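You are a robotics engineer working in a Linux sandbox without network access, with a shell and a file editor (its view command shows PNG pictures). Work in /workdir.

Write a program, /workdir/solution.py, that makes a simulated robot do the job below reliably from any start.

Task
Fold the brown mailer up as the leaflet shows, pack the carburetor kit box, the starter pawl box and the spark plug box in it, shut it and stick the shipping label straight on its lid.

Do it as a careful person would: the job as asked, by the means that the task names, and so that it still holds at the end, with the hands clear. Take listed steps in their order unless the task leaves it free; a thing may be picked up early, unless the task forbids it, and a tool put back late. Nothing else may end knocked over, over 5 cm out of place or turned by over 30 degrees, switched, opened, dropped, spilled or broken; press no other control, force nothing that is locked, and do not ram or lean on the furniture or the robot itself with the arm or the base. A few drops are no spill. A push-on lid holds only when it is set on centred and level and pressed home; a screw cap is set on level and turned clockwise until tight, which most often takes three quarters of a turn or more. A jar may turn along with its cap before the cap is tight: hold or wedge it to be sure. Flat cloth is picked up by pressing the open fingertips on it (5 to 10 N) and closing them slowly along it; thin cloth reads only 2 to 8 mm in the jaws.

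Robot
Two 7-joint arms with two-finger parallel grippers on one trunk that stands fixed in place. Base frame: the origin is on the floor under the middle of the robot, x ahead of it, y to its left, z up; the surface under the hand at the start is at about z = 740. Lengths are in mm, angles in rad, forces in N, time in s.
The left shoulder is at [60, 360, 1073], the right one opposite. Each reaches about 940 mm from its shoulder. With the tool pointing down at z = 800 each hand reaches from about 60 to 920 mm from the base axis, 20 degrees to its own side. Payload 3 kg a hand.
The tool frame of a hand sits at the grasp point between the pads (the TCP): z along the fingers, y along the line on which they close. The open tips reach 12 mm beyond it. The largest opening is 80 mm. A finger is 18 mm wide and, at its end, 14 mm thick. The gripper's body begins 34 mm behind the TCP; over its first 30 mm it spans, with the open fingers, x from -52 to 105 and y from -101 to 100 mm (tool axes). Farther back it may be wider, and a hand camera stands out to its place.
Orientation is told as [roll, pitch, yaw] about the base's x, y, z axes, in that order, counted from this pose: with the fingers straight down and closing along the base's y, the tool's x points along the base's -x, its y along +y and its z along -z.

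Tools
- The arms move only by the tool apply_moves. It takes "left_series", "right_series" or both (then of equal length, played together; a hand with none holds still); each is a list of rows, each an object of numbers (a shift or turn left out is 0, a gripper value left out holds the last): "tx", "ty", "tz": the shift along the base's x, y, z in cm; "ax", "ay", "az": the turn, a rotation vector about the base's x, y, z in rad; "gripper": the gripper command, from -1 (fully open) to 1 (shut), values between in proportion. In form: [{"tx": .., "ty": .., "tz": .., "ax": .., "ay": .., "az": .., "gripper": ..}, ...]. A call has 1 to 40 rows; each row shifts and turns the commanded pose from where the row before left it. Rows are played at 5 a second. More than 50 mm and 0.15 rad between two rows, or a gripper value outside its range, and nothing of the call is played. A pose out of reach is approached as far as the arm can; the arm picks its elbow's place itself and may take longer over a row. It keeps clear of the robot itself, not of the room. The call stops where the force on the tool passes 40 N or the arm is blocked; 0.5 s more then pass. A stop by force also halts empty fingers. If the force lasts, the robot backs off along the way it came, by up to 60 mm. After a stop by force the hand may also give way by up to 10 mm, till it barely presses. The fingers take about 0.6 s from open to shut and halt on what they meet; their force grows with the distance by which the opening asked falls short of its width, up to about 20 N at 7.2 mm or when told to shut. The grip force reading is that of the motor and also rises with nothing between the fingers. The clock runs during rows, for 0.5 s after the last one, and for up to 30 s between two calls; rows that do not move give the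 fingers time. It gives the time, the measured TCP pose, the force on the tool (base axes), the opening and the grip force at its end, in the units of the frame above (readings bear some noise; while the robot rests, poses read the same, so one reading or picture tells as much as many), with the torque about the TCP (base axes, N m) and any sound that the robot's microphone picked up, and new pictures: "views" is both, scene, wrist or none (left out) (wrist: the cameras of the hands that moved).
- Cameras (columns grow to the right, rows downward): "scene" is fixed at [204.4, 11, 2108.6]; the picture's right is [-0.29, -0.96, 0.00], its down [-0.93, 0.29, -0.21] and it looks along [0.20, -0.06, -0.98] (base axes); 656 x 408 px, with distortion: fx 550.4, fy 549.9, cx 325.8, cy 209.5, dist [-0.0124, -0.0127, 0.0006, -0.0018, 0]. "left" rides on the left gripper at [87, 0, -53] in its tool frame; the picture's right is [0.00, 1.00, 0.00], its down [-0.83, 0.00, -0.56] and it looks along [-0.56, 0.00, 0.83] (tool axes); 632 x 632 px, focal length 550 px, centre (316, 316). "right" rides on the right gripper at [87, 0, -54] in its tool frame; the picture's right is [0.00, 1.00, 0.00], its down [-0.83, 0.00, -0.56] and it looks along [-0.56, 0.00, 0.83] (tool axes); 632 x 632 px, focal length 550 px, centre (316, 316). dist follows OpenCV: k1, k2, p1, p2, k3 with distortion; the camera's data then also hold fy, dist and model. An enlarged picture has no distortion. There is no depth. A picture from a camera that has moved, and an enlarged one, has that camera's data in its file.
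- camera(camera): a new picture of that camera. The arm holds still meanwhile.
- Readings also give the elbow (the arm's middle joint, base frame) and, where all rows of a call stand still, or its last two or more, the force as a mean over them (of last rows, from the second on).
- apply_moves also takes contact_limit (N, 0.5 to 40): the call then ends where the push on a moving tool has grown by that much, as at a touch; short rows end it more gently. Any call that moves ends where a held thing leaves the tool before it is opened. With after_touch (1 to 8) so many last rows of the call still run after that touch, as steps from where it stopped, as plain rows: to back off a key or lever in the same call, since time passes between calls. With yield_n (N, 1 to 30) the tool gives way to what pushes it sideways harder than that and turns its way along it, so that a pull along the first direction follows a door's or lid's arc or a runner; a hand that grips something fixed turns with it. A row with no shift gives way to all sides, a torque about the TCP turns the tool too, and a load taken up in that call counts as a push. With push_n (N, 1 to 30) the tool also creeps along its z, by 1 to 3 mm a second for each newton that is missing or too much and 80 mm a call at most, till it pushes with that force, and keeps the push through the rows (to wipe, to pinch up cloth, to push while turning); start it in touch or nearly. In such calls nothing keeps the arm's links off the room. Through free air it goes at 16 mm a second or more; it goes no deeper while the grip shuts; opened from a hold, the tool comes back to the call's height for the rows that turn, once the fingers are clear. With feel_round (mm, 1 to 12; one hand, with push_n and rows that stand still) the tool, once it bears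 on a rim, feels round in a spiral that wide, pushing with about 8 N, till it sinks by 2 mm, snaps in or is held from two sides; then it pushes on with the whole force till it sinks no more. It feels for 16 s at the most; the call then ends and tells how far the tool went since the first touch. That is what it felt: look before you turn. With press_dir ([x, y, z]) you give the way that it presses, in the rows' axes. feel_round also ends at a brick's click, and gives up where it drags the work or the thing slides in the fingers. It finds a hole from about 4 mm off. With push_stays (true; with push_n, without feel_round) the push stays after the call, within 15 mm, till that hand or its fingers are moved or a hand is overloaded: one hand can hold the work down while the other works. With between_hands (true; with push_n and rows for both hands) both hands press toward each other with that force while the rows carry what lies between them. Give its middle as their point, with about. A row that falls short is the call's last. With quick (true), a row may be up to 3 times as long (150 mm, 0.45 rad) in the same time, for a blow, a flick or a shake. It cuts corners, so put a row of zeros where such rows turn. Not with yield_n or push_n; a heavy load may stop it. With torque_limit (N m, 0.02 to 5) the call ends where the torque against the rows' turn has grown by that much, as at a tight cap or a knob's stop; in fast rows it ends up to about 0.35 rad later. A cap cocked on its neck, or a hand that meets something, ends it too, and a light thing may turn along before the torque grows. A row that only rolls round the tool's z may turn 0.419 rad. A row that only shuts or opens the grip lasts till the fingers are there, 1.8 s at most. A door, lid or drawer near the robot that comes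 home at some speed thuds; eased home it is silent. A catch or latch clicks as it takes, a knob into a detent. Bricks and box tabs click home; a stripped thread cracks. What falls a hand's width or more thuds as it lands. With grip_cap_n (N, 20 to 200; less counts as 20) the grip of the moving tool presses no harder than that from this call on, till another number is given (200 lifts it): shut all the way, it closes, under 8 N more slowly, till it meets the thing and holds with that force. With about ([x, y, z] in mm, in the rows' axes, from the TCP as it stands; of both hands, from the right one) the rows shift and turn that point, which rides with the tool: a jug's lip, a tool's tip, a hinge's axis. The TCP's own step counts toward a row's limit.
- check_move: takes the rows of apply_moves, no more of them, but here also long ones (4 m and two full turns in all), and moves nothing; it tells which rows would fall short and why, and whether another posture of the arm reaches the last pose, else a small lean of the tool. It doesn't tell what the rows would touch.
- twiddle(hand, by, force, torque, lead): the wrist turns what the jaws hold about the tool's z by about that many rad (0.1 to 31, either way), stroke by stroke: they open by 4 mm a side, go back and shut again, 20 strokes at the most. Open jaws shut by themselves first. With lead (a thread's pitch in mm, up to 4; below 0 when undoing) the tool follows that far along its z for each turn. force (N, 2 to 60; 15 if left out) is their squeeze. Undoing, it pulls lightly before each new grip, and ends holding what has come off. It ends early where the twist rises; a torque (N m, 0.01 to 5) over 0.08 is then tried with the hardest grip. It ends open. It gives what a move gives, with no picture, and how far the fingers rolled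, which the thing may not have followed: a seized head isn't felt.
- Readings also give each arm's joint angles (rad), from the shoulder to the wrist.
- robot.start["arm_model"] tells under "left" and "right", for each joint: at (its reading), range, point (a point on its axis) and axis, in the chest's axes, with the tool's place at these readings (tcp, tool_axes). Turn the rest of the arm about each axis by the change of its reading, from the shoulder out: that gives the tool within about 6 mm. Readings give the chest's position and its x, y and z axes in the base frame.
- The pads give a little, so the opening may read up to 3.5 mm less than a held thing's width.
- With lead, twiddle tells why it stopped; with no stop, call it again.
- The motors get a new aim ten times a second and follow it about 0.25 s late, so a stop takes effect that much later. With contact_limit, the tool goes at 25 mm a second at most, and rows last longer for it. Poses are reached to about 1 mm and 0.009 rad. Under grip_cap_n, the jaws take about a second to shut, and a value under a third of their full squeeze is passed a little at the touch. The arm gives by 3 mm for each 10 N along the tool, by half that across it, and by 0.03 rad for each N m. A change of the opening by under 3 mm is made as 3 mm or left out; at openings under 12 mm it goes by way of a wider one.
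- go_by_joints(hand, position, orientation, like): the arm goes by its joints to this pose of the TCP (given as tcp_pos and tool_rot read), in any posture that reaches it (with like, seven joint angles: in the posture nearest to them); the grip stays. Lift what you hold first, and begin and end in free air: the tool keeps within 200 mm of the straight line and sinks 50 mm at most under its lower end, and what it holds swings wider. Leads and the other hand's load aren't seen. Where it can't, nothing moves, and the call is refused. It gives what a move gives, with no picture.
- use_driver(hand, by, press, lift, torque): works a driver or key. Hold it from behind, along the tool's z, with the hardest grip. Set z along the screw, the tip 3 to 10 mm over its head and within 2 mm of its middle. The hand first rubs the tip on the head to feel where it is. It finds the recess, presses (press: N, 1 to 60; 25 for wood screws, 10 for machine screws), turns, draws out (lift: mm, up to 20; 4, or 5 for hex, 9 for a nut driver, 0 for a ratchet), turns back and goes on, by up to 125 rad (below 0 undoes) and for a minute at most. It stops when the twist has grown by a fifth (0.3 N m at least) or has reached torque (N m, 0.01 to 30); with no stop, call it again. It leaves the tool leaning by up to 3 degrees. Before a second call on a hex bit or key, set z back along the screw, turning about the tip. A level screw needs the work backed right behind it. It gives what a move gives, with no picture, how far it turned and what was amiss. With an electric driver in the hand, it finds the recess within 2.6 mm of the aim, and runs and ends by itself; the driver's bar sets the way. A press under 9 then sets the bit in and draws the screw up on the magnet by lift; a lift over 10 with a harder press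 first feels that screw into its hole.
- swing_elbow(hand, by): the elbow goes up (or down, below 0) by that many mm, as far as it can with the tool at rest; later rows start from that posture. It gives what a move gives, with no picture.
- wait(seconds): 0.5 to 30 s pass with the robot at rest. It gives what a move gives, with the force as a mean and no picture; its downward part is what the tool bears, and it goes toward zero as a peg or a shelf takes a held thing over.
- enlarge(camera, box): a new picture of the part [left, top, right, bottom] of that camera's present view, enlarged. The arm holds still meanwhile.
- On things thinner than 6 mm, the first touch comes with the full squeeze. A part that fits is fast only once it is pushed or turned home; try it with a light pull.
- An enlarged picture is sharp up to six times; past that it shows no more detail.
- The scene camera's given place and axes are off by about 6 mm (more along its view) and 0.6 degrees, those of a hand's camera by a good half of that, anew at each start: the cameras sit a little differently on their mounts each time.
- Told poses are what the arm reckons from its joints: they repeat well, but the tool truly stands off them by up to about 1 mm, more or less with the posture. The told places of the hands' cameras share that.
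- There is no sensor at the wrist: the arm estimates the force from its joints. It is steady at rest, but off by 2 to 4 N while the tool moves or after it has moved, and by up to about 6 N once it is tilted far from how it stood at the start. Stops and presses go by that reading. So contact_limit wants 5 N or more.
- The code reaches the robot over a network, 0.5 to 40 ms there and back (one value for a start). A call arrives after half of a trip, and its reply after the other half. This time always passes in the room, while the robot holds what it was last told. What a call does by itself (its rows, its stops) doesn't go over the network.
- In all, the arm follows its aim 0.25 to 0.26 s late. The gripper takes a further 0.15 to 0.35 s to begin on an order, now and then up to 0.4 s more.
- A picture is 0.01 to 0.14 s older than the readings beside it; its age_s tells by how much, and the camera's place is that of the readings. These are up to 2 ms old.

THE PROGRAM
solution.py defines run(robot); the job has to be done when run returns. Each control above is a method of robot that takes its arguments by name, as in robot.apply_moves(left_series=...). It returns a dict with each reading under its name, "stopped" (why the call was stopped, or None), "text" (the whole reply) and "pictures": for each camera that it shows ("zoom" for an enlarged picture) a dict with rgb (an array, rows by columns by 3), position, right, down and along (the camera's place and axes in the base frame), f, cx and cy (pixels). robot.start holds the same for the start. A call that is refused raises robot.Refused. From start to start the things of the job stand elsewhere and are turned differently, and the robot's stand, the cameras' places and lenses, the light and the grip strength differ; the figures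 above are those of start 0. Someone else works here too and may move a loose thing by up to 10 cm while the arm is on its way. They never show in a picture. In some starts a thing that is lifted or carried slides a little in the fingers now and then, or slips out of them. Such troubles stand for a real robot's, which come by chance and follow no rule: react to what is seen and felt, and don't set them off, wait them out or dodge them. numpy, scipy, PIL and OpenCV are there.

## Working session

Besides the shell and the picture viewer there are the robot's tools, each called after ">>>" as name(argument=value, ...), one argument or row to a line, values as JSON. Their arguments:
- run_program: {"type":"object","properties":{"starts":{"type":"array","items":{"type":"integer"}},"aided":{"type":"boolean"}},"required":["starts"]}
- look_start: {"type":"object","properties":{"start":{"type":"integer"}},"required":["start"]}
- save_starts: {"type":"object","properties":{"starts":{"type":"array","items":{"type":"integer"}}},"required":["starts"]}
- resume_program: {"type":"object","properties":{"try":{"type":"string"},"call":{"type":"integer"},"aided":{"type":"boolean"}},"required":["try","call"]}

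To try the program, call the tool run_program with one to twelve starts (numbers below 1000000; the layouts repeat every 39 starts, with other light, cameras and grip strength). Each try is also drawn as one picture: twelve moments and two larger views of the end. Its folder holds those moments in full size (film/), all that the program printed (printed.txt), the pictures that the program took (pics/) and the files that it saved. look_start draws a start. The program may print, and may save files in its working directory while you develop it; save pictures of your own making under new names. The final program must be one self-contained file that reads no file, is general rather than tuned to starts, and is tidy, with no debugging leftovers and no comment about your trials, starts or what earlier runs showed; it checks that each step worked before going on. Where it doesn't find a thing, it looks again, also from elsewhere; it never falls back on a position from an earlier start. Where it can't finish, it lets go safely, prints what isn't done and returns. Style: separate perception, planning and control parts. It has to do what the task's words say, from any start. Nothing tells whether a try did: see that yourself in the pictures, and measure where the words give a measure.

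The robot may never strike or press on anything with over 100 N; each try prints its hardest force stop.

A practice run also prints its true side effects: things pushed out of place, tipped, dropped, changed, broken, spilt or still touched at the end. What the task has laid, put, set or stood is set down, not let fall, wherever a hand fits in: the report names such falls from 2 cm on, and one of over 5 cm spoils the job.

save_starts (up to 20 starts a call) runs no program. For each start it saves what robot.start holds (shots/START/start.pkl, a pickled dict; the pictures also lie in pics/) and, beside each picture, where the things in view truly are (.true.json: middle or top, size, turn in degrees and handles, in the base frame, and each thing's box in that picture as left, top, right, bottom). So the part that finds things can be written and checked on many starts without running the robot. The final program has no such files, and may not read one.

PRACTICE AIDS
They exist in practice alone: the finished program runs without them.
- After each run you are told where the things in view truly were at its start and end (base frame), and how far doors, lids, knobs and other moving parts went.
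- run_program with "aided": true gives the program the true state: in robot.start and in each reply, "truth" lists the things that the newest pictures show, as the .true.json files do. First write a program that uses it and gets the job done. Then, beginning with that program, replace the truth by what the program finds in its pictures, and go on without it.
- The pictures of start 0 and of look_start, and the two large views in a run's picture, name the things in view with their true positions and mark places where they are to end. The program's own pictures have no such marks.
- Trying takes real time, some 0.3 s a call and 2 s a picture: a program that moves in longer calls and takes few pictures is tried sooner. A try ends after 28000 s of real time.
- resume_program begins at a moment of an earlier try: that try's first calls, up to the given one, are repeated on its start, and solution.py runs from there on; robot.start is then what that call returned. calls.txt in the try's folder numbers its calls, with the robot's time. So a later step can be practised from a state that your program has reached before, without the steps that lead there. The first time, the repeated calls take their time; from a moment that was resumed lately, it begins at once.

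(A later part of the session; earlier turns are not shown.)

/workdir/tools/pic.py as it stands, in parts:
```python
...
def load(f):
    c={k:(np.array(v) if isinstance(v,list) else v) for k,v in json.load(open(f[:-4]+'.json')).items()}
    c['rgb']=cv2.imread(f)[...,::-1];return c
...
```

>>> run_program(
  starts=[24],
  aided=true,
)

```text
start 24: the program ran to its end; ended at 537 s after 230 calls; force stops 7, the hardest at 50 N; side effects: none; picture: runs/029_start24/film.png
truly, at the start (base frame, mm): brown mailer middle [501.0, -9.0, 741.0], turned -89.0 degrees; carburetor kit box middle [618.0, 336.0, 748.0], turned 94.0 degrees; brown mailer inside top [505.0, -9.0, 743.0], turned -89.0 degrees; starter pawl box middle [731.0, 319.0, 748.0], turned 43.0 degrees; spark plug box middle [448.0, 355.0, 751.0], turned -173.0 degrees; shipping label middle [490.0, -388.0, 815.0], turned -67.0 degrees; brown mailer right outer wall middle [504.0, -140.0, 741.0], turned to 0.0 degrees (shut 90.0, open 0.0); brown mailer right back ear middle [596.0, -130.0, 741.0], turned to 0.0 degrees (shut 90.0, open 0.0); brown mailer right wall top middle [505.0, -176.0, 741.0], turned to 0.0 degrees (shut 90.0, open 0.0); brown mailer left inner wall middle [496.0, 193.0, 741.0], turned to 0.0 degrees (shut 90.0, open 0.0); brown mailer right inner wall middle [505.0, -211.0, 741.0], turned to 0.0 degrees (shut 90.0, open 0.0); brown mailer back wall middle [595.0, -7.0, 741.0], turned to -0.0 degrees (shut 90.0, open 0.0); brown mailer left wall top middle [497.0, 158.0, 741.0], turned to 0.0 degrees (shut 90.0, open 0.0); brown mailer right lid wing middle [691.0, -116.0, 741.0], turned to 0.0 degrees (shut 90.0, open 0.0); brown mailer front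 wall middle [407.0, -11.0, 741.0], turned to 0.0 degrees (shut 90.0, open 0.0); brown mailer left outer wall middle [498.0, 122.0, 741.0], turned to 0.0 degrees (shut 90.0, open 0.0)
truly, at the end (base frame, mm): brown mailer middle [422.0, -5.0, 741.0], turned -92.0 degrees; carburetor kit box middle [618.0, 336.0, 748.0], turned 94.0 degrees; brown mailer inside top [426.0, -5.0, 743.0], turned -92.0 degrees; starter pawl box middle [731.0, 319.0, 748.0], turned 43.0 degrees; spark plug box middle [448.0, 355.0, 751.0], turned -173.0 degrees; shipping label middle [489.0, -391.0, 815.0], turned -65.0 degrees; brown mailer right inner wall middle [415.0, -207.0, 742.0], turned to 0.7 degrees (shut 90.0, open 0.0); brown mailer left inner wall middle [430.0, 197.0, 743.0], turned to 0.9 degrees (shut 90.0, open 0.0); brown mailer right wall top middle [416.0, -172.0, 742.0], turned to 0.6 degrees (shut 90.0, open 0.0); brown mailer left wall top middle [428.0, 161.0, 742.0], turned to 0.8 degrees (shut 90.0, open 0.0); brown mailer right outer wall middle [417.0, -136.0, 742.0], turned to 0.0 degrees (shut 90.0, open 0.0); brown mailer left outer wall middle [427.0, 126.0, 742.0], turned to 0.1 degrees (shut 90.0, open 0.0); label feeder middle [519.0, -377.0, 777.0], turned -65.0 degrees; brown mailer right front ear middle [325.0, -124.0, 742.0], turned to -0.0 degrees (shut 90.0, open 0.0); brown mailer left front ear middle [334.0, 121.0, 742.0], turned to -0.0 degrees (shut 90.0, open 0.0); brown mailer right back ear middle [510.0, -131.0, 742.0], turned to 0.0 degrees (shut 90.0, open 0.0)
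truly, parts that move: brown mailer right outer wall turns from 90 (shut) to 0 (open) degrees: 0 at the start, 0 to 0.6 on the way, 0 at the end; brown mailer right back ear turns from 90 (shut) to 0 (open) degrees: 0 at the start, 0 to 0 on the way, 0 at the end; brown mailer right wall top turns from 90 (shut) to 0 (open) degrees: 0 at the start, 0 to 4.9 on the way, 0.6 at the end; brown mailer left inner wall turns from 90 (shut) to 0 (open) degrees: 0 at the start, 0 to 2 on the way, 0.9 at the end; brown mailer right inner wall turns from 90 (shut) to 0 (open) degrees: 0 at the start, 0 to 4.9 on the way, 0.7 at the end; brown mailer back wall turns from 90 (shut) to 0 (open) degrees: -0 at the start, -0 to 1.5 on the way, 0 at the end; brown mailer left wall top turns from 90 (shut) to 0 (open) degrees: 0 at the start, 0 to 2.2 on the way, 0.8 at the end; brown mailer right lid wing turns from 90 (shut) to 0 (open) degrees: 0 at the start, 0 to 0 on the way, 0 at the end
m after the stop); the commanded pose is
left  s l0 o6 f0 s4: z 0.6 0.0 9.2 Fz 3 N 14 12 1.8 2.2 2.0 -90.0 OK
back  s l-1.5 o6 f0 s4: z -0.0 -0.1 7.6 Fz 7 N 15 12 0.5 1.7 -0.0 -91.0 OK
#112 t=266.7 R p=[ 416.5 -267.3  752.5] e=[-0.1 -0.5 -4.9] F=[-0.7  1.3 -0.3] w=0.0 q=[-0.8  0.6  0.8  2.6 -1.4  0.5 -0.3] STOP stopped in row 11 (right hand): the force on the tool passed its limit at 50 N (the readings are from after the stop); the commanded pose is
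#121 t=285.1 L p=[431.6 226.4 752.7] e=[ 1.5  5.4 -9.7] F=[ 1.2 -2.1  1.5] w=0.0 q=[-0.9  0.9  1.   2.5 -1.5  0.7 -0.2] STOP stopped in row 2 (right hand): the force on the tool passed its limit at 40 N (the readings are from after the stop); the commanded pose is 
drag 10 20 [-7.  6.  0.] left [-2.  1.  0.] -91.0 [ 3.8 -2.6  8. ]
back  s l0 o4 f0.1 s10: z 2.1 1.6 14.8 Fz -0 N 9 9 1.5 2.4 0.0 -91.0 OK
right s l0 o4 f0.1 s10: z 0.2 0.0 9.3 Fz -0 N 11 -0 0.5 0.1 0.1 -91.0 --
#151 t=351.7 L p=[426.3 242.8 752.3] e=[-0.1 -0.5 -4.9] F=[ 0.1 -0.3  1.4] w=10.1 q=[-1.   0.9  1.1  2.6 -1.5  0.7 -0.3] STOP stopped in row 11 (left hand): the force on the tool passed its limit at 40 N (the readings are from after the stop); the commanded pose is 
back  s l-1.5 o8 f0 s10: z 2.9 2.9 14.3 Fz 5 N 4 -1 0.0 0.0 -0.0 -91.0 --
right s l-1.5 o8 f0 s10: z 1.2 0.9 10.1 Fz 9 N 22 15 -0.0 3.8 4.1 -91.0 OK
#175 t=407.2 L p=[426.7 245.8 752.5] e=[ 0.3 -0.2 -4.9] F=[ 1.3 -2.6  0.6] w=0.0 q=[-1.1  0.9  1.1  2.6 -1.5  0.8 -0.3] STOP stopped in row 11 (left hand): the force on the tool passed its limit at 40 N (the readings are from after the stop); the commanded pose is 
drag 10 30 [-2. -3.  0.] left [-1. -1.  0.] -91.0 [ 1.5  4.5 10.5]
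back  s l0 o8 f0.1 s2: z 2.0 1.1 16.7 Fz -0 N 17 18 0.1 4.8 0.7 -92.0 OK
right s l0 o8 f0.1 s2: z 0.9 0.3 10.7 Fz 2 N 18 13 -0.0 4.7 4.9 -92.0 OK
#204 t=476.8 L p=[428.4 246.7 752. ] e=[ 0.6 -0.6 -5.2] F=[ 0.5 -0.9  0.6] w=0.0 q=[-1.1  0.9  1.1  2.6 -1.5  0.7 -0.3] STOP stopped in row 11 (left hand): the force on the tool passed its limit at 40 N (the readings are from after the stop); the commanded pose is 
back  o l0 o6 f0 s4: z 1.8 0.8 16.1 Fz -0 N 15 13 0.8 3.6 1.0 -92.0 OK
right o l0 o6 f0 s4: z 0.2 0.4 9.5 Fz 2 N 15 10 -0.0 4.9 4.9 -92.0 OK
#228 t=531.4 L p=[425.3 252.4 752.2] e=[-0.7 -0.2 -5. ] F=[ 0.6 -0.6  0.6] w=0.0 q=[-0.8  0.6  0.8  2.6 -1.4  0.5  1.2] STOP stopped in row 11 (left hand): the force on the tool passed its limit at 40 N (the readings are from after the stop); the commanded pose is
```

```bash
cd /workdir; ls; ls dev tools; cat mk.sh; cat dev/lib.py; head -60 runs/029_start24/printed.txt
```

```text
__pycache__
dev
mk.sh
pics
runs
shots
solution.py
start0
tools
v
dev:
dry.py
e1.py
e2.py
e3.py
geo.py
lib.py
lib_old.py

tools:
pic.py
sheet.py
tab.py
top.py
#!/bin/bash
cd /workdir; cat dev/lib.py "$@" > solution.py; python3 -m py_compile solution.py && echo ok
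import numpy as np, cv2
from collections import namedtuple
from scipy.spatial.transform import Rotation as Rot
np.set_printoptions(precision=1,suppress=True,linewidth=200)
R0=np.diag([-1.,1.,-1.])
Z=np.array([0,0,1.]);X=np.array([1.,0,0]);Y=np.array([0,1.,0])
rad=np.radians;deg=np.degrees
TIP=12.2
def A(*v): return np.array(v,float)
def sin(a): return np.sin(rad(a))
def cos(a): return np.cos(rad(a))
def unit(v): v=np.asarray(v,float); return v/np.linalg.norm(v)
def rot(axis,d): return Rot.from_rotvec(unit(axis)*rad(d)).as_matrix()
def down(yaw=0): return rot(Z,yaw)@R0
SIDE={'right':1,'left':-1};OTHER={'left':'right','right':'left'}
class Pose(namedtuple('Pose','p yaw lean w')):
    @property
    def R(s): return Rot.from_rotvec(rad(A(-s.lean[1],s.lean[0],0))).as_matrix()@down(s.yaw)
    def __add__(s,d): return s._replace(p=s.p+d)
    def grip(s,w): return s._replace(w=w)
    def mix(s,o,f): return Pose(s.p+(o.p-s.p)*f,s.yaw+(o.yaw-s.yaw)*f,s.lean+(o.lean-s.lean)*f,o.w)
def to_pose(h,p,R,w):
    up=-R[:,2];n=np.hypot(*up[:2]);lean=up[:2]/max(n,1e-9)*deg(np.arctan2(n,up[2]))
    Q=Rot.from_rotvec(rad(A(-lean[1],lean[0],0))).as_matrix().T@R@R0;yaw=deg(np.arctan2(Q[1,0],Q[0,0]));c=70*SIDE[h]
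    return Pose(np.array(p,float),(yaw-c+180)%360-180+c,lean,w)
class Fr:
    """mailer frame; side=-1 mirrors u"""
    def __init__(s,o,yaw,side=1,z0=740): s.o=A(o[0],o[1],z0);s.yaw=yaw;s.side=side;s.R=rot(Z,yaw)@np.diag([side,1.,1.])
    def of(s,h): return Fr(s.o,s.yaw,SIDE[h],s.o[2])
    def p(s,*v): return s.o+s.R@(A(*v) if len(v)==3 else np.asarray(v[0],float))
    def d(s,*v): return s.R@A(*v)
    def inv(s,p): return s.R.T@(p-s.o)
    def __call__(s,u,v,z,t=0,lean=(0,0),w=0,at=(0,0,TIP)):
        P=Pose(s.p(u,v,z),s.yaw+90+s.side*t,s.d(*lean,0)[:2],w)
        return P+(-P.R@(A(*at)*A(1,s.side,1)))
class Bot:
    def __init__(s,robot):
        s.r=robot;s.last=robot.start;s.n=0;s.T={};s.note(robot.start)
        s.cmd={h:s.pose(h)._replace(w=None) for h in SIDE}
    def note(s,r):
        s.last={**s.last,**r}
        for t in r.get('truth') or []: s.T[t['name'].replace('brown mailer ','')]=t
        return r
    def pose(s,h):
        return to_pose(h,s.last[h+'_tcp_pos'],Rot.from_euler('xyz',s.last[h+'_tool_rot']).as_matrix()@R0,s.last[h+'_grip_width'])
    def force(s,h): return np.array(s.last[h+'_wrist_force'])
    def move(s,left=None,right=None,step=40,turn=8,v=0,**kw):
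        W={h:([w] if isinstance(w,Pose) else w) for h,w in(('left',left),('right',right)) if w is not None}
        n=max(len(w) for w in W.values());tr={h:[s.cmd[h]] for h in W}
        for i in range(n):
            seg={h:(tr[h][-1],w[min(i,len(w)-1)]) for h,w in W.items()}
            k=max(max(1,np.ceil(np.linalg.norm(b.p-a.p)/step-1e-6),np.ceil((abs(b.yaw-a.yaw)**2+np.sum((b.lean-a.lean)**2))**.5/turn-1e-6)) for a,b in seg.values())
            for h,(a,b) in seg.items(): tr[h]+=[a.mix(b,(j+1)/k) for j in range(int(k))]
        def row(a,b):
            r=dict(zip(('tx','ty','tz','ax','ay','az'),map(float,np.r_[(b.p-a.p)/10,Rot.from_matrix(b.R@a.R.T).as_rotvec()])))
            if b.w is not None: r['gripper']=float(np.clip(1-b.w/40,-1,1))
            return r
        rows={h:[row(a,b) for a,b in zip(t,t[1:])] for h,t in tr.items()}
        N=len(next(iter(rows.values())));views=kw.pop('views',None)
        for a in range(0,N,40):
            k2=dict(kw)
            if views and a+40>=N:k2['views']=views
            r=s.note(s.r.apply_moves(**{h+'_series':rows[h][a:a+40] for h in rows},**k2));s.n+=1
            for h in rows: s.cmd[h]=tr[h][min(a+40,N)]
            bad=r['stopped'] or 'out of reach' in r['text']
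            if v or (bad and 'contact_limit' not in kw):s.show(W)
            if bad or any(k in kw for k in('push_n','yield_n')):
                for h in rows:s.cmd[h]=s.pose(h)._replace(w=s.cmd[h].w)
            if bad:
                if 'contact_limit' not in kw: raise Stop(str(r['stopped']))
                break
        return r
    def go(s,h,path,**kw): return s.move(**{h:path},**kw)
    def stay(s,h,n,**kw): return s.go(h,[s.cmd[h]]*n,**kw)
    def wait(s,t): s.n+=1;return s.note(s.r.wait(seconds=t))
    def show(s,hs=('left','right')):
        r=s.last
        ex=[l for l in r['text'].split('\n') if not l.startswith(('clock','left_','right_','chest','left joints','right joints','stopped','stops so far','hardest'))]
        print(f"#{s.n} t={r['clock']}",*[f"{h[0].upper()} p={s.pose(h).p} e={s.pose(h).p-s.cmd[h].p} F={s.force(h)} w={r[h+'_grip_width']} q={np.array(r[h+'_joint angles'])}" for h in hs],('STOP '+str(r['stopped'])[:140]) if r['stopped'] else '',*[e[:200] for e in ex])
    def cam(s,c):
        s.n+=1;return s.note(s.r.camera(camera=c))['pictures'][c]
    def zoom(s,c,box):
        s.n+=1;return s.note(s.r.enlarge(camera=c,box=[int(b) for b in box]))['pictures']['zoom']
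    def ang(s,*names):
        T={t['name'].replace('brown mailer ',''):t for t in s.last.get('truth') or []}
        return [T.get(n,{}).get('now') for n in names]
    def angles(s):
        T={t['name'].replace('brown mailer ',''):t for t in s.last.get('truth') or []}
        sh=lambda n:n.replace('left ','L').replace('right ','R').replace(' wall','').replace('wall ','').replace('front ear','fe').replace('back ear','be').replace('lid wing','wg').replace(' flap','')
        m=T.get('brown mailer',{})
        return ' '.join(f"{sh(n)}={T[n]['now']:.0f}" for n in sorted(T,key=sh) if abs(T[n].get('now',0))>=.5)+f" | {m.get('centre')} {m.get('yaw')} t{m.get('tilt')}"
class Stop(Exception): pass
def project(c,P):
    P=np.asarray(P,float)-c['position'];z=P@np.array(c['along']);x=P@np.array(c['right'])/z;y=P@np.array(c['down'])/z
    if 'dist' in c:
        k1,k2,p1,p2,k3=c['dist'];r2=x*x+y*y;q=1+r2*(k1+r2*(k2+r2*k3))
        x,y=x*q+2*p1*x*y+p2*(r2+2*x*x),y*q+p1*(r2+2*y*y)+2*p2*x*y
    return np.stack([c['cx']+c['f']*x,c['cy']+c.get('fy',c['f'])*y],-1)
def run(robot):
    b=Bot(robot)
    try: job(b)
    except Stop as e: print('ENDED',e)
front s l0 o6 f0 s4: z 1.3 0.7 5.2 Fz 8 N 9 6 2.5 -89.0 OK
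front s l-1.5 o6 f0 s4: z 0.2 0.1 5.1 Fz 5 N 9 7 3.1 -89.0 OK
front s l0 o4 f0.1 s10: z 0.1 0.1 6.3 Fz 3 N 9 0 1.0 -89.0 --
drag 6 10 [-8. 12.  0.] left [-2.  2.  0.] -90.0 [ 0.4 -3.3  5.5]
front s l-1.5 o8 f0 s10: z -0.1 0.1 5.0 Fz 4 N 13 8 4.6 -90.0 OK
#48 t=109.8 L p=[379.5  25.8 777.4] e=[-9.5  0.8 -5. ] F=[0.4 0.1 0.2] w=0.0 q=[ 0.4  0.4  0.4  2.5 -0.4  0.3  1.1]  left hand out of reach, approached as far as the arm can: row 3 (row 3: the arm would meet the other arm; short by 9.0 mm and 0.0 rad)
front s l0 o8 f0.1 s2: z -0.1 0.0 4.9 Fz 4 N 12 9 3.9 -90.0 OK
front o l0 o6 f0 s4: z -0.1 0.0 5.5 Fz 3 N 8 5 1.7 -91.0 OK
drag 10 10 [-78.  -6.   0.] left [-8.  1.  0.] -90.0 [ 6.1  0.2 11.6]
back  s l0 o6 f0 s4: z -0.3 0.1 5.9 Fz 8 N 16 14 0.4 1.4 -0.0 -90.0 OK
#88 t=210.4 R p=[ 420.  -267.1  753. ] e=[-1.  -1.8 -4.2] F=[-0.6  0.3  0.6] w=0.0 q=[ 0.1  0.4  0.1  2.7 -0.5  0.1 -0.9] STOP stopped in row 11 (right hand): the force on the tool passed its limit at 40 N (the readings are from after the stop); the commanded pose is
left  s l0 o6 f0 s4: z 0.6 0.0 9.2 Fz 3 N 14 12 1.8 2.2 2.0 -90.0 OK
back  s l-1.5 o6 f0 s4: z -0.0 -0.1 7.6 Fz 7 N 15 12 0.5 1.7 -0.0 -91.0 OK
#112 t=266.7 R p=[ 416.5 -267.3  752.5] e=[-0.1 -0.5 -4.9] F=[-0.7  1.3 -0.3] w=0.0 q=[-0.8  0.6  0.8  2.6 -1.4  0.5 -0.3] STOP stopped in row 11 (right hand): the force on the tool passed its limit at 50 N (the readings are from after the stop); the commanded pose is
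#121 t=285.1 L p=[431.6 226.4 752.7] e=[ 1.5  5.4 -9.7] F=[ 1.2 -2.1  1.5] w=0.0 q=[-0.9  0.9  1.   2.5 -1.5  0.7 -0.2] STOP stopped in row 2 (right hand): the force on the tool passed its limit at 40 N (the readings are from after the stop); the commanded pose is 
drag 10 20 [-7.  6.  0.] left [-2.  1.  0.] -91.0 [ 3.8 -2.6  8. ]
back  s l0 o4 f0.1 s10: z 2.1 1.6 14.8 Fz -0 N 9 9 1.5 2.4 0.0 -91.0 OK
right s l0 o4 f0.1 s10: z 0.2 0.0 9.3 Fz -0 N 11 -0 0.5 0.1 0.1 -91.0 --
#151 t=351.7 L p=[426.3 242.8 752.3] e=[-0.1 -0.5 -4.9] F=[ 0.1 -0.3  1.4] w=10.1 q=[-1.   0.9  1.1  2.6 -1.5  0.7 -0.3] STOP stopped in row 11 (left hand): the force on the tool passed its limit at 40 N (the readings are from after the stop); the commanded pose is 
back  s l-1.5 o8 f0 s10: z 2.9 2.9 14.3 Fz 5 N 4 -1 0.0 0.0 -0.0 -91.0 --
right s l-1.5 o8 f0 s10: z 1.2 0.9 10.1 Fz 9 N 22 15 -0.0 3.8 4.1 -91.0 OK
#175 t=407.2 L p=[426.7 245.8 752.5] e=[ 0.3 -0.2 -4.9] F=[ 1.3 -2.6  0.6] w=0.0 q=[-1.1  0.9  1.1  2.6 -1.5  0.8 -0.3] STOP stopped in row 11 (left hand): the force on the tool passed its limit at 40 N (the readings are from after the stop); the commanded pose is 
drag 10 30 [-2. -3.  0.] left [-1. -1.  0.] -91.0 [ 1.5  4.5 10.5]
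back  s l0 o8 f0.1 s2: z 2.0 1.1 16.7 Fz -0 N 17 18 0.1 4.8 0.7 -92.0 OK
right s l0 o8 f0.1 s2: z 0.9 0.3 10.7 Fz 2 N 18 13 -0.0 4.7 4.9 -92.0 OK
#204 t=476.8 L p=[428.4 246.7 752. ] e=[ 0.6 -0.6 -5.2] F=[ 0.5 -0.9  0.6] w=0.0 q=[-1.1  0.9  1.1  2.6 -1.5  0.7 -0.3] STOP stopped in row 11 (left hand): the force on the tool passed its limit at 40 N (the readings are from after the stop); the commanded pose is 
back  o l0 o6 f0 s4: z 1.8 0.8 16.1 Fz -0 N 15 13 0.8 3.6 1.0 -92.0 OK
right o l0 o6 f0 s4: z 0.2 0.4 9.5 Fz 2 N 15 10 -0.0 4.9 4.9 -92.0 OK
#228 t=531.4 L p=[425.3 252.4 752.2] e=[-0.7 -0.2 -5. ] F=[ 0.6 -0.6  0.6] w=0.0 q=[-0.8  0.6  0.8  2.6 -1.4  0.5  1.2] STOP stopped in row 11 (left hand): the force on the tool passed its limit at 40 N (the readings are from after the stop); the commanded pose is 
```

```bash
cd /workdir; cat dev/geo.py; cat dev/dry.py; cat dev/e3.py
```

```text
"""offline geometry: hands, blank, clearance, drawing"""
import numpy as np,cv2,itertools
from scipy.spatial import ConvexHull
from lib import *
def box(x,y,z): return np.array(list(itertools.product(x,y,z)),float)
def cyl(r,z,c=(0,0)): a=np.linspace(0,2*np.pi,12,endpoint=False);return np.array([[c[0]+r*np.cos(t),c[1]+r*np.sin(t),q] for t in a for q in z])
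def hand(w):
    H={}
    for s,n in((1,'f+'),(-1,'f-')):
        H[n]=box((-9,9),(s*w/2,s*(w/2+13.3)),(-5,12.2))
        H[n+'u']=np.r_[box((-9,9),(s*(w/2+2),s*(w/2+14)),(-5,)),box((-10.5,10.5),(s*(w/2+2),s*(w/2+26)),(-22,-34))]
    H['body']=box((-20,20),(-102,102),(-108,-34))
    H['cam']=box((72,108),(-20,20),(-83,-50))
    H['stalk']=np.r_[box((20,30),(-10,10),(-100,-84)),box((72,),(-10,10),(-83,-62))]
    H['blk']=box((-52,-20),(-17,17),(-84,-46))
    H['l7']=cyl(46,(-108,-260))
    return H
def place(H,p,R): return {k:v@R.T+p for k,v in H.items()}
T=1.4
def mirror(P,s): return [(s*u,v) for u,v in P]
def panels():
    """name: (parent, hinge point (u,v), axis (u,v), outline)"""
    P={'base':(None,(0,0),(1,0),[(-98,-61.5),(98,-61.5),(98,61.5),(-98,61.5)]),
       'front':('base',(0,-61.7),(-1,0),[(-95.3,-126.3),(95.3,-126.3),(95.3,-62),(-95.3,-62)]),
       'back':('base',(0,61.7),(1,0),[(-95.3,62),(95.3,62),(95.3,126.5),(-95.3,126.5)]),
       'lid':('back',(0,126.5),(1,0),[(-87.5,126.5),(87.5,126.5),(87.5,245.5),(-87.5,245.5)]),
       'tuck':('lid',(0,245.5),(1,0),[(-82.3,245.5),(82.3,245.5),(82.3,284),(76.4,298),(62.3,304),(-62.3,304),(-76.4,298),(-82.3,284)])}
    for s,n in((1,'R'),(-1,'L')):
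        ax=(0,-s)
        ear=[(95.3,64.5),(152,64.5),(152,108),(128,122),(95.3,124)]
        P['fear'+n]=('front',(s*95.3,0),ax,[(s*u,-v) for u,v in ear])
        P['bear'+n]=('back',(s*95.3,0),ax,mirror(ear,s))
        P['outer'+n]=('base',(s*99,0),ax,mirror([(99,-62.8),(164,-62.8),(164,62.8),(99,62.8)],s))
        P['top'+n]=('outer'+n,(s*164,0),ax,mirror([(164,-60),(170.5,-60),(170.5,60),(164,60)],s))
        P['inner'+n]=('top'+n,(s*170.5,0),ax,mirror([(170.5,-58.5),(232.3,-55.7),(235,-44),(235,44),(232.3,55.7),(170.5,58.5)],s))
        P['wing'+n]=('lid',(s*87.5,0),ax,mirror([(87.5,129.5),(101,133),(115,142),(127,155),(142.3,180),(142.3,219),(87.5,239)],s))
    return P
PAN=panels()
def frames(ang):
    Fm={}
    for n,(par,h,ax,_) in PAN.items():
        if par is None: Fm[n]=(np.eye(3),np.zeros(3));continue
        a=ang.get(n,ang.get(n[:-1],0));Rp,tp=Fm[par];R=rot((*ax,0),a);h=A(*h,T)
        Fm[n]=(Rp@R,Rp@(h-R@h)+tp)
    return Fm
def blank(ang):
    Fm=frames(ang)
    return {n:np.array([(u,v,z) for u,v in PAN[n][3] for z in(0,2*T)])@Fm[n][0].T+Fm[n][1] for n in PAN}
_c={}
def edges(V):
    h=ConvexHull(V);E=set()
    for i,s in enumerate(h.simplices):
        for j,nb in enumerate(h.neighbors[i]):
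            if abs(h.equations[i,:3]@h.equations[nb,:3])<.9999: E.add(tuple(sorted(np.delete(s,j))))
    return h.equations,list(E)
def dist(Va,Vb):
    """separating-axis lower bound of the distance (negative: depth)"""
    (qa,ea),(qb,eb)=edges(Va),edges(Vb)
    da=np.array([Va[i]-Va[j] for i,j in ea]);db=np.array([Vb[i]-Vb[j] for i,j in eb])
    C=np.cross(da[:,None],db[None]).reshape(-1,3);n=np.linalg.norm(C,axis=1);C=C[n>1e-6]/n[n>1e-6,None]
    N=np.r_[qa[:,:3],qb[:,:3],C];a=Va@N.T;b=Vb@N.T
    return np.maximum(a.min(0)-b.max(0),b.min(0)-a.max(0)).max()
def near(Sa,Sb,lim=10):
    out=[]
    for a,Va in Sa.items():
        for b,Vb in Sb.items():
            if np.maximum(Va.min(0)-Vb.max(0),Vb.min(0)-Va.max(0)).max()>lim: continue
            d=dist(Va,Vb)
            if d<lim: out.append((round(float(d),1),a,b))
    return sorted(out)
def low(S): k=min(S,key=lambda k:S[k][:,2].min());return round(float(S[k][:,2].min()),1),k
def draw(sets,az=30,el=30,s=1.1,size=(520,440),c=(0,40,60)):
    """sets: [(dict of hulls, bgr)], view from azimuth az (0: from -v), elevation el"""
    e=A(np.sin(rad(az))*np.cos(rad(el)),-np.cos(rad(az))*np.cos(rad(el)),np.sin(rad(el)));r=A(np.cos(rad(az)),np.sin(rad(az)),0);u=np.cross(e,r)
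    W,Hh=size;img=np.full((Hh,W,3),255,np.uint8);zb=np.full((Hh,W),-1e9);gx,gy=np.meshgrid(np.arange(W),np.arange(Hh))
    for S,col in sets:
        for V in S.values():
            h=ConvexHull(V);Q=np.c_[W/2+s*(V-c)@r,Hh/2-s*(V-c)@u,(V-c)@e]
            for t,q in zip(h.simplices,h.equations):
                if q[:3]@e<=1e-3: continue
                m=np.zeros((Hh,W),np.uint8);cv2.fillConvexPoly(m,np.round(Q[t,:2]*16).astype(np.int32),1,8,4)
                k=np.linalg.lstsq(np.c_[Q[t,:2],np.ones(3)],Q[t,2],rcond=None)[0];z=np.clip(k[0]*gx+k[1]*gy+k[2],Q[t,2].min(),Q[t,2].max());m=(m>0)&(z>zb)
                zb[m]=z[m];img[m]=np.array(col)*(.6+.4*q[:3]@unit(A(.3,-.5,.8)))
    g=np.maximum(abs(cv2.Sobel(zb.clip(-500),-1,1,0)),abs(cv2.Sobel(zb.clip(-500),-1,0,1)));img[g>40]//=2
    return img
CARD=(110,170,220);LC=(240,180,160);RC=(170,240,170)
G=Fr((0,0),0,z0=0);GL=G.of('left')
def at(P): return place(hand(P.w or 0),P.p,P.R)
"""kinematic dry run of solution-style code: python3 dev/dry.py start [state.pkl]"""
import sys,pickle,json,copy
sys.path.insert(0,'/workdir/dev')
from geo import *
CH=A(0,0,1073)
class Arm:
    def __init__(s,m,q):
        s.at=np.array(m['at']);s.rg=np.array(m['range']);s.pt=np.array(m['point'])+CH;s.ax=np.array(m['axis']);s.ax/=np.linalg.norm(s.ax,axis=1)[:,None]
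        s.tcp=np.array(m['tcp'])+CH;s.R=Rot.from_matrix(np.array(m['tool_axes']).T).as_matrix();s.q=np.array(q,float)
    def fk(s,q):
        R=np.eye(3);t=np.zeros(3);P=[];Ax=[]
        for i in range(7):
            P.append(R@s.pt[i]+t);Ax.append(R@s.ax[i]);Q=Rot.from_rotvec(s.ax[i]*(q[i]-s.at[i])).as_matrix()
            t=t+R@(s.pt[i]-Q@s.pt[i]);R=R@Q
        return R@s.tcp+t,R@s.R,np.array(P),np.array(Ax)
    def ik(s,p,R):
        for it in range(30):
            c,C,P,Ax=s.fk(s.q);e=np.r_[(p-c)/300,Rot.from_matrix(R@C.T).as_rotvec()]
            if np.linalg.norm(e)<1e-3:break
            J=np.r_[np.cross(Ax,c-P).T/300,Ax.T];dq=J.T@np.linalg.solve(J@J.T+1e-4*np.eye(6),e)
            if it==0:g=np.zeros(7);g[2]=-.08*(s.q[2]-.1);dq+=g-np.linalg.pinv(J)@(J@g)
            s.q=np.clip(s.q+dq/max(1,abs(dq).max()/.2),s.rg[:,0],s.rg[:,1])
        return np.linalg.norm(e)
    def links(s,side):
        c,C,P,Ax=s.fk(s.q);a=Ax[5]*side
        return [(P[3],P[3]*.45+P[4]*.55,62),(P[3]*.45+P[4]*.55+a*45,P[4]+a*70,45),(P[4],P[4]+a*60,52),(P[4],c-C[:,2]*215,50),(c-C[:,2]*155,c-C[:,2]*245,48)]
def seg(a,b,c,d):
    t=np.linspace(0,1,12)[:,None];return np.linalg.norm((a+(b-a)*t)[:,None]-(c+(d-c)*t)[None],axis=2).min()
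class Fake:
    class Refused(Exception):pass
    def __init__(s,n,state=None):
        st=pickle.load(open(f'/workdir/shots/{n}/start.pkl','rb'));s.model=st['arm_model']
        st['truth']=json.load(open(f'/workdir/shots/{n}/pics/000_scene.true.json'))
        if isinstance(st['truth'],dict):st['truth']=st['truth']['things']
        if state: st.update(state)
        s.start=st;s.s=dict(st);s.n=0
        s.arm={h:Arm(s.model[h],st[h+'_joint angles']) for h in SIDE}
        s.P={h:(np.array(st[h+'_tcp_pos']),Rot.from_euler('xyz',st[h+'_tool_rot']).as_matrix()@R0) for h in SIDE};s.obst={};s.log=[]
    def apply_moves(s,left_series=None,right_series=None,**kw):
        s.n+=1;S={h:r for h,r in(('left',left_series),('right',right_series)) if r};worst={}
        def note(k,v,i,lim):
            if v<lim and (k not in worst or v<worst[k][0]):worst[k]=(round(float(v),2),i)
        for i in range(len(next(iter(S.values())))):
            for h,rows in S.items():
                r=rows[i];d=A(*[r.get(k,0) for k in('tx','ty','tz')])*10;a=A(*[r.get(k,0) for k in('ax','ay','az')])
                assert np.linalg.norm(d)<=50 and np.linalg.norm(a)<=.15,(d,a)
                s.P[h]=(s.P[h][0]+d,Rot.from_rotvec(a).as_matrix()@s.P[h][1])
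                if 'gripper' in r:s.s[h+'_grip_width']=round(40*(1-r['gripper']),1)
                note(h+' reach',-s.arm[h].ik(*s.P[h]),i,-.004)
                m=np.minimum(s.arm[h].q-s.arm[h].rg[:,0],s.arm[h].rg[:,1]-s.arm[h].q);note(f'{h} j{m.argmin()+1}',m.min(),i,.15)
            H={h:place(hand(s.s[h+'_grip_width']),*s.P[h]) for h in SIDE};K={h:s.arm[h].links(SIDE[h]) for h in SIDE}
            for d,a,b in near(H['left'],H['right'],28)[:1]:note('hands '+a+'/'+b,d,i,28)
            note('arms',min(seg(a,b,c,d)-r-q for a,b,r in K['left'] for c,d,q in K['right']),i,25)
            for h in S:
                z,k=low({k:v for k,v in H[h].items() if k[0]!='f'});note(f'{h} {k} table',z-740,i,8)
                note(h+' arm table',min(min(a[2],b[2])-r for a,b,r in K[h])-740,i,25)
                note(h+' trunk',min(seg(a,b,A(0,0,600),A(0,0,1200))-r for a,b,r in K[h])-110,i,30)
                for d,a,b in near(H[h],s.obst,8)[:1]:note(f'{h} {a}/{b}',d,i,8)
        if worst:print(f'   DRY call {s.n}:',worst)
        for h in SIDE:
            s.s[h+'_tcp_pos']=s.P[h][0].tolist();s.s[h+'_tool_rot']=Rot.from_matrix(s.P[h][1]@R0).as_euler('xyz').tolist();s.s[h+'_joint angles']=s.arm[h].q.tolist()
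        return dict(s.s)
    def camera(s,camera): s.n+=1;return dict(s.s)
    def wait(s,seconds): s.n+=1;return dict(s.s)
if __name__=='__main__':
    import builtins,io
    g={'__name__':'sol'};exec(open('/workdir/solution.py').read(),g)
    quiet='-v' not in sys.argv
    if quiet:g['print']=lambda *a,**k:None
    st=pickle.load(open(sys.argv[2],'rb')) if len(sys.argv)>2 and sys.argv[2]!='-v' else None
    f=Fake(int(sys.argv[1]),st);g['run'](f);print('dry done',f.n,'calls',{h:f.arm[h].q.round(2).tolist() for h in SIDE})
def here(b):
    m=b.T['brown mailer'];return Fr(m['centre'],m['yaw'])
def job(b):
    F=here(b);L=F.of('left')
    b.move(left=L(200,-120,200,0),right=F(200,10,200,0,(15,0)))
    def park(h):
        F=here(b).of(h);b.go(h,[b.cmd[h]+F.d(0,0,12),b.cmd[h]+F.d(110,0,80),F(260,-40,200,45)])
    def hold(h,n,u,v,t,lean):
        F=here(b).of(h);b.go(h,[F(u,v,120,t,lean),F(u,v,40,t,lean),F(u,v,9,t,lean)],step=30)
        b.stay(h,10,push_n=n,push_stays=True,press_dir=[0,0,-1])
    def trial(*a):
        try:trial_(*a)
        except Stop:pass
    def trial_(name,h,pt,out,t,lam,part,over,fw,step,face='side',top=10):
        F=here(b).of(h);out=A(*out);o3=F.d(*out,0)
        half=9 if face=='side' else 13.3
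        def mk(d,z):
            q=A(*pt)+out*(d+half);return F(*q,z+half*abs(sin(lam)),t,out*lam)
        b.go(h,[mk(14,80)+F.d(80,0,0),mk(14,30),mk(12,5)],step=30)
        z0=.3;c=A(0,0,0.)
        b.go(h,[mk(8,z0+1.2),mk(4,z0+1.2)],step=3);c[2]=1.2-(b.pose(h).p-mk(4,z0).p)[2]
        b.go(h,mk(-over/2,z0)+c,step=4);dz1=(b.pose(h).p-mk(-over,0).p)[2];c[2]+=np.clip(z0-dz1,-1,1)
        b.go(h,mk(-over,z0)+c,step=4);f1=b.force(h)@o3;dz=(b.pose(h).p-mk(-over,0).p)[2];fz=b.force(h)[2]
        b.go(h,mk(-over-fw*top,top),step=step,views='wrist');f2=b.force(h)@o3;z2=(b.pose(h).p-mk(-over,0).p)[2]
        if None in b.ang(*part):b.cam('scene')
        a=b.ang(*part)
        print(f'{name} {face[0]} l{lam} o{over} f{fw} s{step}: z {dz1:.1f} {dz:.1f} {z2:.1f} Fz {fz:.0f} N {f1:.0f} {f2:.0f}',*a,b.T['brown mailer']['yaw'],'OK' if f2>3.5 else '--')
        b.go(h,[mk(10,top),mk(10,25)],step=15)
        b.go(h,[mk(-18-over,25),mk(-18-over,8),mk(-18-over,4.3),mk(-18-over,30)],step=12)
    def drag(h,x,y,n,step):
        F=here(b).of(h);d=A(x,y,740)-F.o;b.go(h,[F(0,40,120,0,(10,0)),F(0,40,30,0,(10,0)),F(0,40,8,0,(10,0))],step=30)
        b.stay(h,8,push_n=n,press_dir=[0,0,-1])
        b.go(h,b.cmd[h]+d,step=step,push_n=n,press_dir=[0,0,-1]);f=b.force(h);b.go(h,b.cmd[h]+60*Z,views='wrist')
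        if type(b.r).__name__=='Fake':
            for t in b.r.s['truth']:
                if t['name']=='brown mailer':t['centre']=[x,y,741]
            b.note(b.r.s)
        print('drag',n,step,d,'left',A(x,y,740)-here(b).o,here(b).yaw,f);park(h)
    V=(('side',0,6,0,4),('side',-1.5,6,0,4),('side',0,4,.1,10),('side',-1.5,8,0,10),('side',0,8,.1,2),('outer',0,6,0,4))
    for i,(face,lam,over,fw,step) in enumerate(V):
        s=face=='side'
        if i in(3,):drag('right',495,0,6,10)
        hold('right',24,-5 if s else 40,45 if s else 50,180,(21,10));trial('front','left',(26 if s else 65,-126.3),(0,-1),0 if s else 90,lam,['front wall'],over,fw,step,face,7);park('left');park('right')
    for i,(face,lam,over,fw,step) in enumerate(V):
        s=face=='side'
        if i%2==0:drag('left',425,-10,10,(10,20,30)[i//2])
        hold('left',24,5,-20,0,(18,-10));trial('back ','right',(20,304),(0,1),180 if s else 90,lam,['back wall','lid','tuck flap'],over,fw,step,face,14);park('right')
        trial('right','right',(232.3,-10),(1,0),90 if s else 0,lam,['right outer wall','right wall top','right inner wall'],over,fw,step,face);park('right');park('left')
        hold('right',24,5,-10,0,(12,0));trial('left ','left',(232.3,-5),(1,0),90 if s else 0,lam,['left outer wall','left wall top','left inner wall'],over,fw,step,face);park('left');park('right')
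```

View /workdir/start0/pics/000_scene.png

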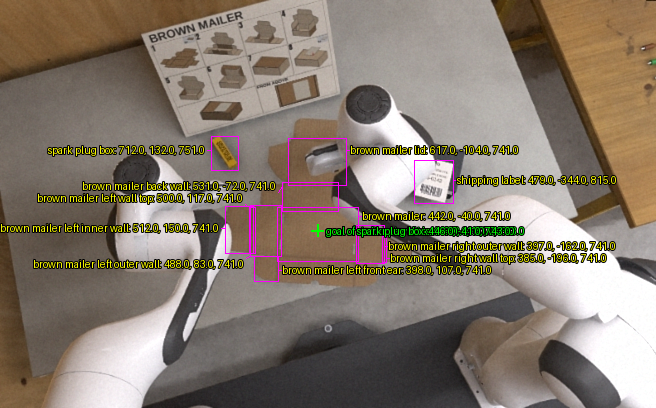

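```bash
cd /workdir; ls runs v; python3 - <<'E'
import json
t=json.load(open('shots/24/pics/000_scene.true.json'))
t=t['things'] if isinstance(t,dict) else t
for x in t: print(json.dumps(x)[:330])
E
```

```text
runs:
002_start1
004_start4
005_start4
006_start24
007_start24
008_start24
009_start24
010_start24
011_start24
012_start24
013_start24
014_start24
015_start24
016_start24
017_start24
018_start24
019_start24
020_start24
021_start24
022_start24
023_start24
024_start24
025_start24
026_start24
027_start24
028_start24
029_start24

v:
a.png
b.png
{"name": "brown mailer", "centre": [501.0, -9.0, 741.0], "size": [196.0, 123.0, 3.0], "yaw": -89.0, "tilt": 0, "foot_top_z": [740.0, 743.0], "box": [272, 228, 355, 284]}
{"name": "carburetor kit box", "centre": [618.0, 336.0, 748.0], "size": [75.0, 50.0, 17.0], "yaw": 94.0, "tilt": 0, "foot_top_z": [740.0, 757.0], "box": [152, 196, 185, 220]}
{"name": "brown mailer inside", "top": [505.0, -9.0, 743.0], "size": [152.0, 96.0], "yaw": -89.0}
{"name": "starter pawl box", "centre": [731.0, 319.0, 748.0], "size": [60.0, 42.0, 17.0], "yaw": 43.0, "tilt": 0, "foot_top_z": [740.0, 757.0], "box": [162, 148, 193, 178]}
{"name": "spark plug box", "centre": [448.0, 355.0, 751.0], "size": [88.0, 24.0, 22.0], "yaw": -173.0, "tilt": 0, "foot_top_z": [740.0, 762.0], "box": [148, 280, 162, 301]}
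{"name": "shipping label", "centre": [490.0, -388.0, 815.0], "size": [76.0, 100.0, 0.0], "yaw": -67.0, "tilt": 0, "foot_top_z": [814.0, 816.0], "box": [461, 227, 513, 282]}
{"name": "brown mailer right outer wall", "centre": [504.0, -140.0, 741.0], "moves": "turns", "axis": [-1.0, -0.02, 0.0], "pivot": [503.0, -107.0, 741.0], "now": 0.0, "shut_open": [90.0, 0.0]}
{"name": "brown mailer right back ear", "centre": [596.0, -130.0, 741.0], "handles": [[593.0, -152.0, 741.0]], "moves": "turns", "axis": [-1.0, -0.02, 0.0], "pivot": [598.0, -102.0, 741.0], "now": 0.0, "shut_open": [90.0, 0.0]}
{"name": "brown mailer right wall top", "centre": [505.0, -176.0, 741.0], "moves": "turns", "axis": [-1.0, -0.02, 0.0], "pivot": [504.0, -172.0, 741.0], "now": 0.0, "shut_open": [90.0, 0.0]}
{"name": "brown mailer left inner wall", "centre": [496.0, 193.0, 741.0], "handles": [[496.0, 217.0, 741.0]], "moves": "turns", "axis": [1.0, 0.02, 0.0], "pivot": [497.0, 161.0, 741.0], "now": 0.0, "shut_open": [90.0, 0.0], "box": [213, 234, 241, 284]}
{"name": "brown mailer right inner wall", "centre": [505.0, -211.0, 741.0], "handles": [[506.0, -236.0, 741.0]], "moves": "turns", "axis": [-1.0, -0.02, 0.0], "pivot": [505.0, -179.0, 741.0], "now": 0.0, "shut_open": [90.0, 0.0]}
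{"name": "brown mailer back wall", "centre": [595.0, -7.0, 741.0], "moves": "turns", "axis": [0.02, -1.0, 0.0], "pivot": [562.0, -8.0, 741.0], "now": -0.0, "shut_open": [90.0, 0.0], "box": [272, 204, 354, 231]}
{"name": "brown mailer left wall top", "centre": [497.0, 158.0, 741.0], "moves": "turns", "axis": [1.0, 0.02, 0.0], "pivot": [497.0, 154.0, 741.0], "now": 0.0, "shut_open": [90.0, 0.0], "box": [241, 233, 244, 284]}
{"name": "brown mailer right lid wing", "centre": [691.0, -116.0, 741.0], "handles": [[704.0, -140.0, 741.0]], "moves": "turns", "axis": [-1.0, -0.02, 0.0], "pivot": [688.0, -92.0, 741.0], "now": 0.0, "shut_open": [90.0, 0.0], "box": [348, 157, 356, 175]}
{"name": "brown mailer front wall", "centre": [407.0, -11.0, 741.0], "moves": "turns", "axis": [-0.02, 1.0, 0.0], "pivot": [439.0, -11.0, 741.0], "now": 0.0, "shut_open": [90.0, 0.0], "box": [273, 282, 351, 312]}
{"name": "brown mailer left outer wall", "centre": [498.0, 122.0, 741.0], "moves": "turns", "axis": [1.0, 0.02, 0.0], "pivot": [499.0, 89.0, 741.0], "now": 0.0, "shut_open": [90.0, 0.0], "box": [244, 230, 272, 286]}
```

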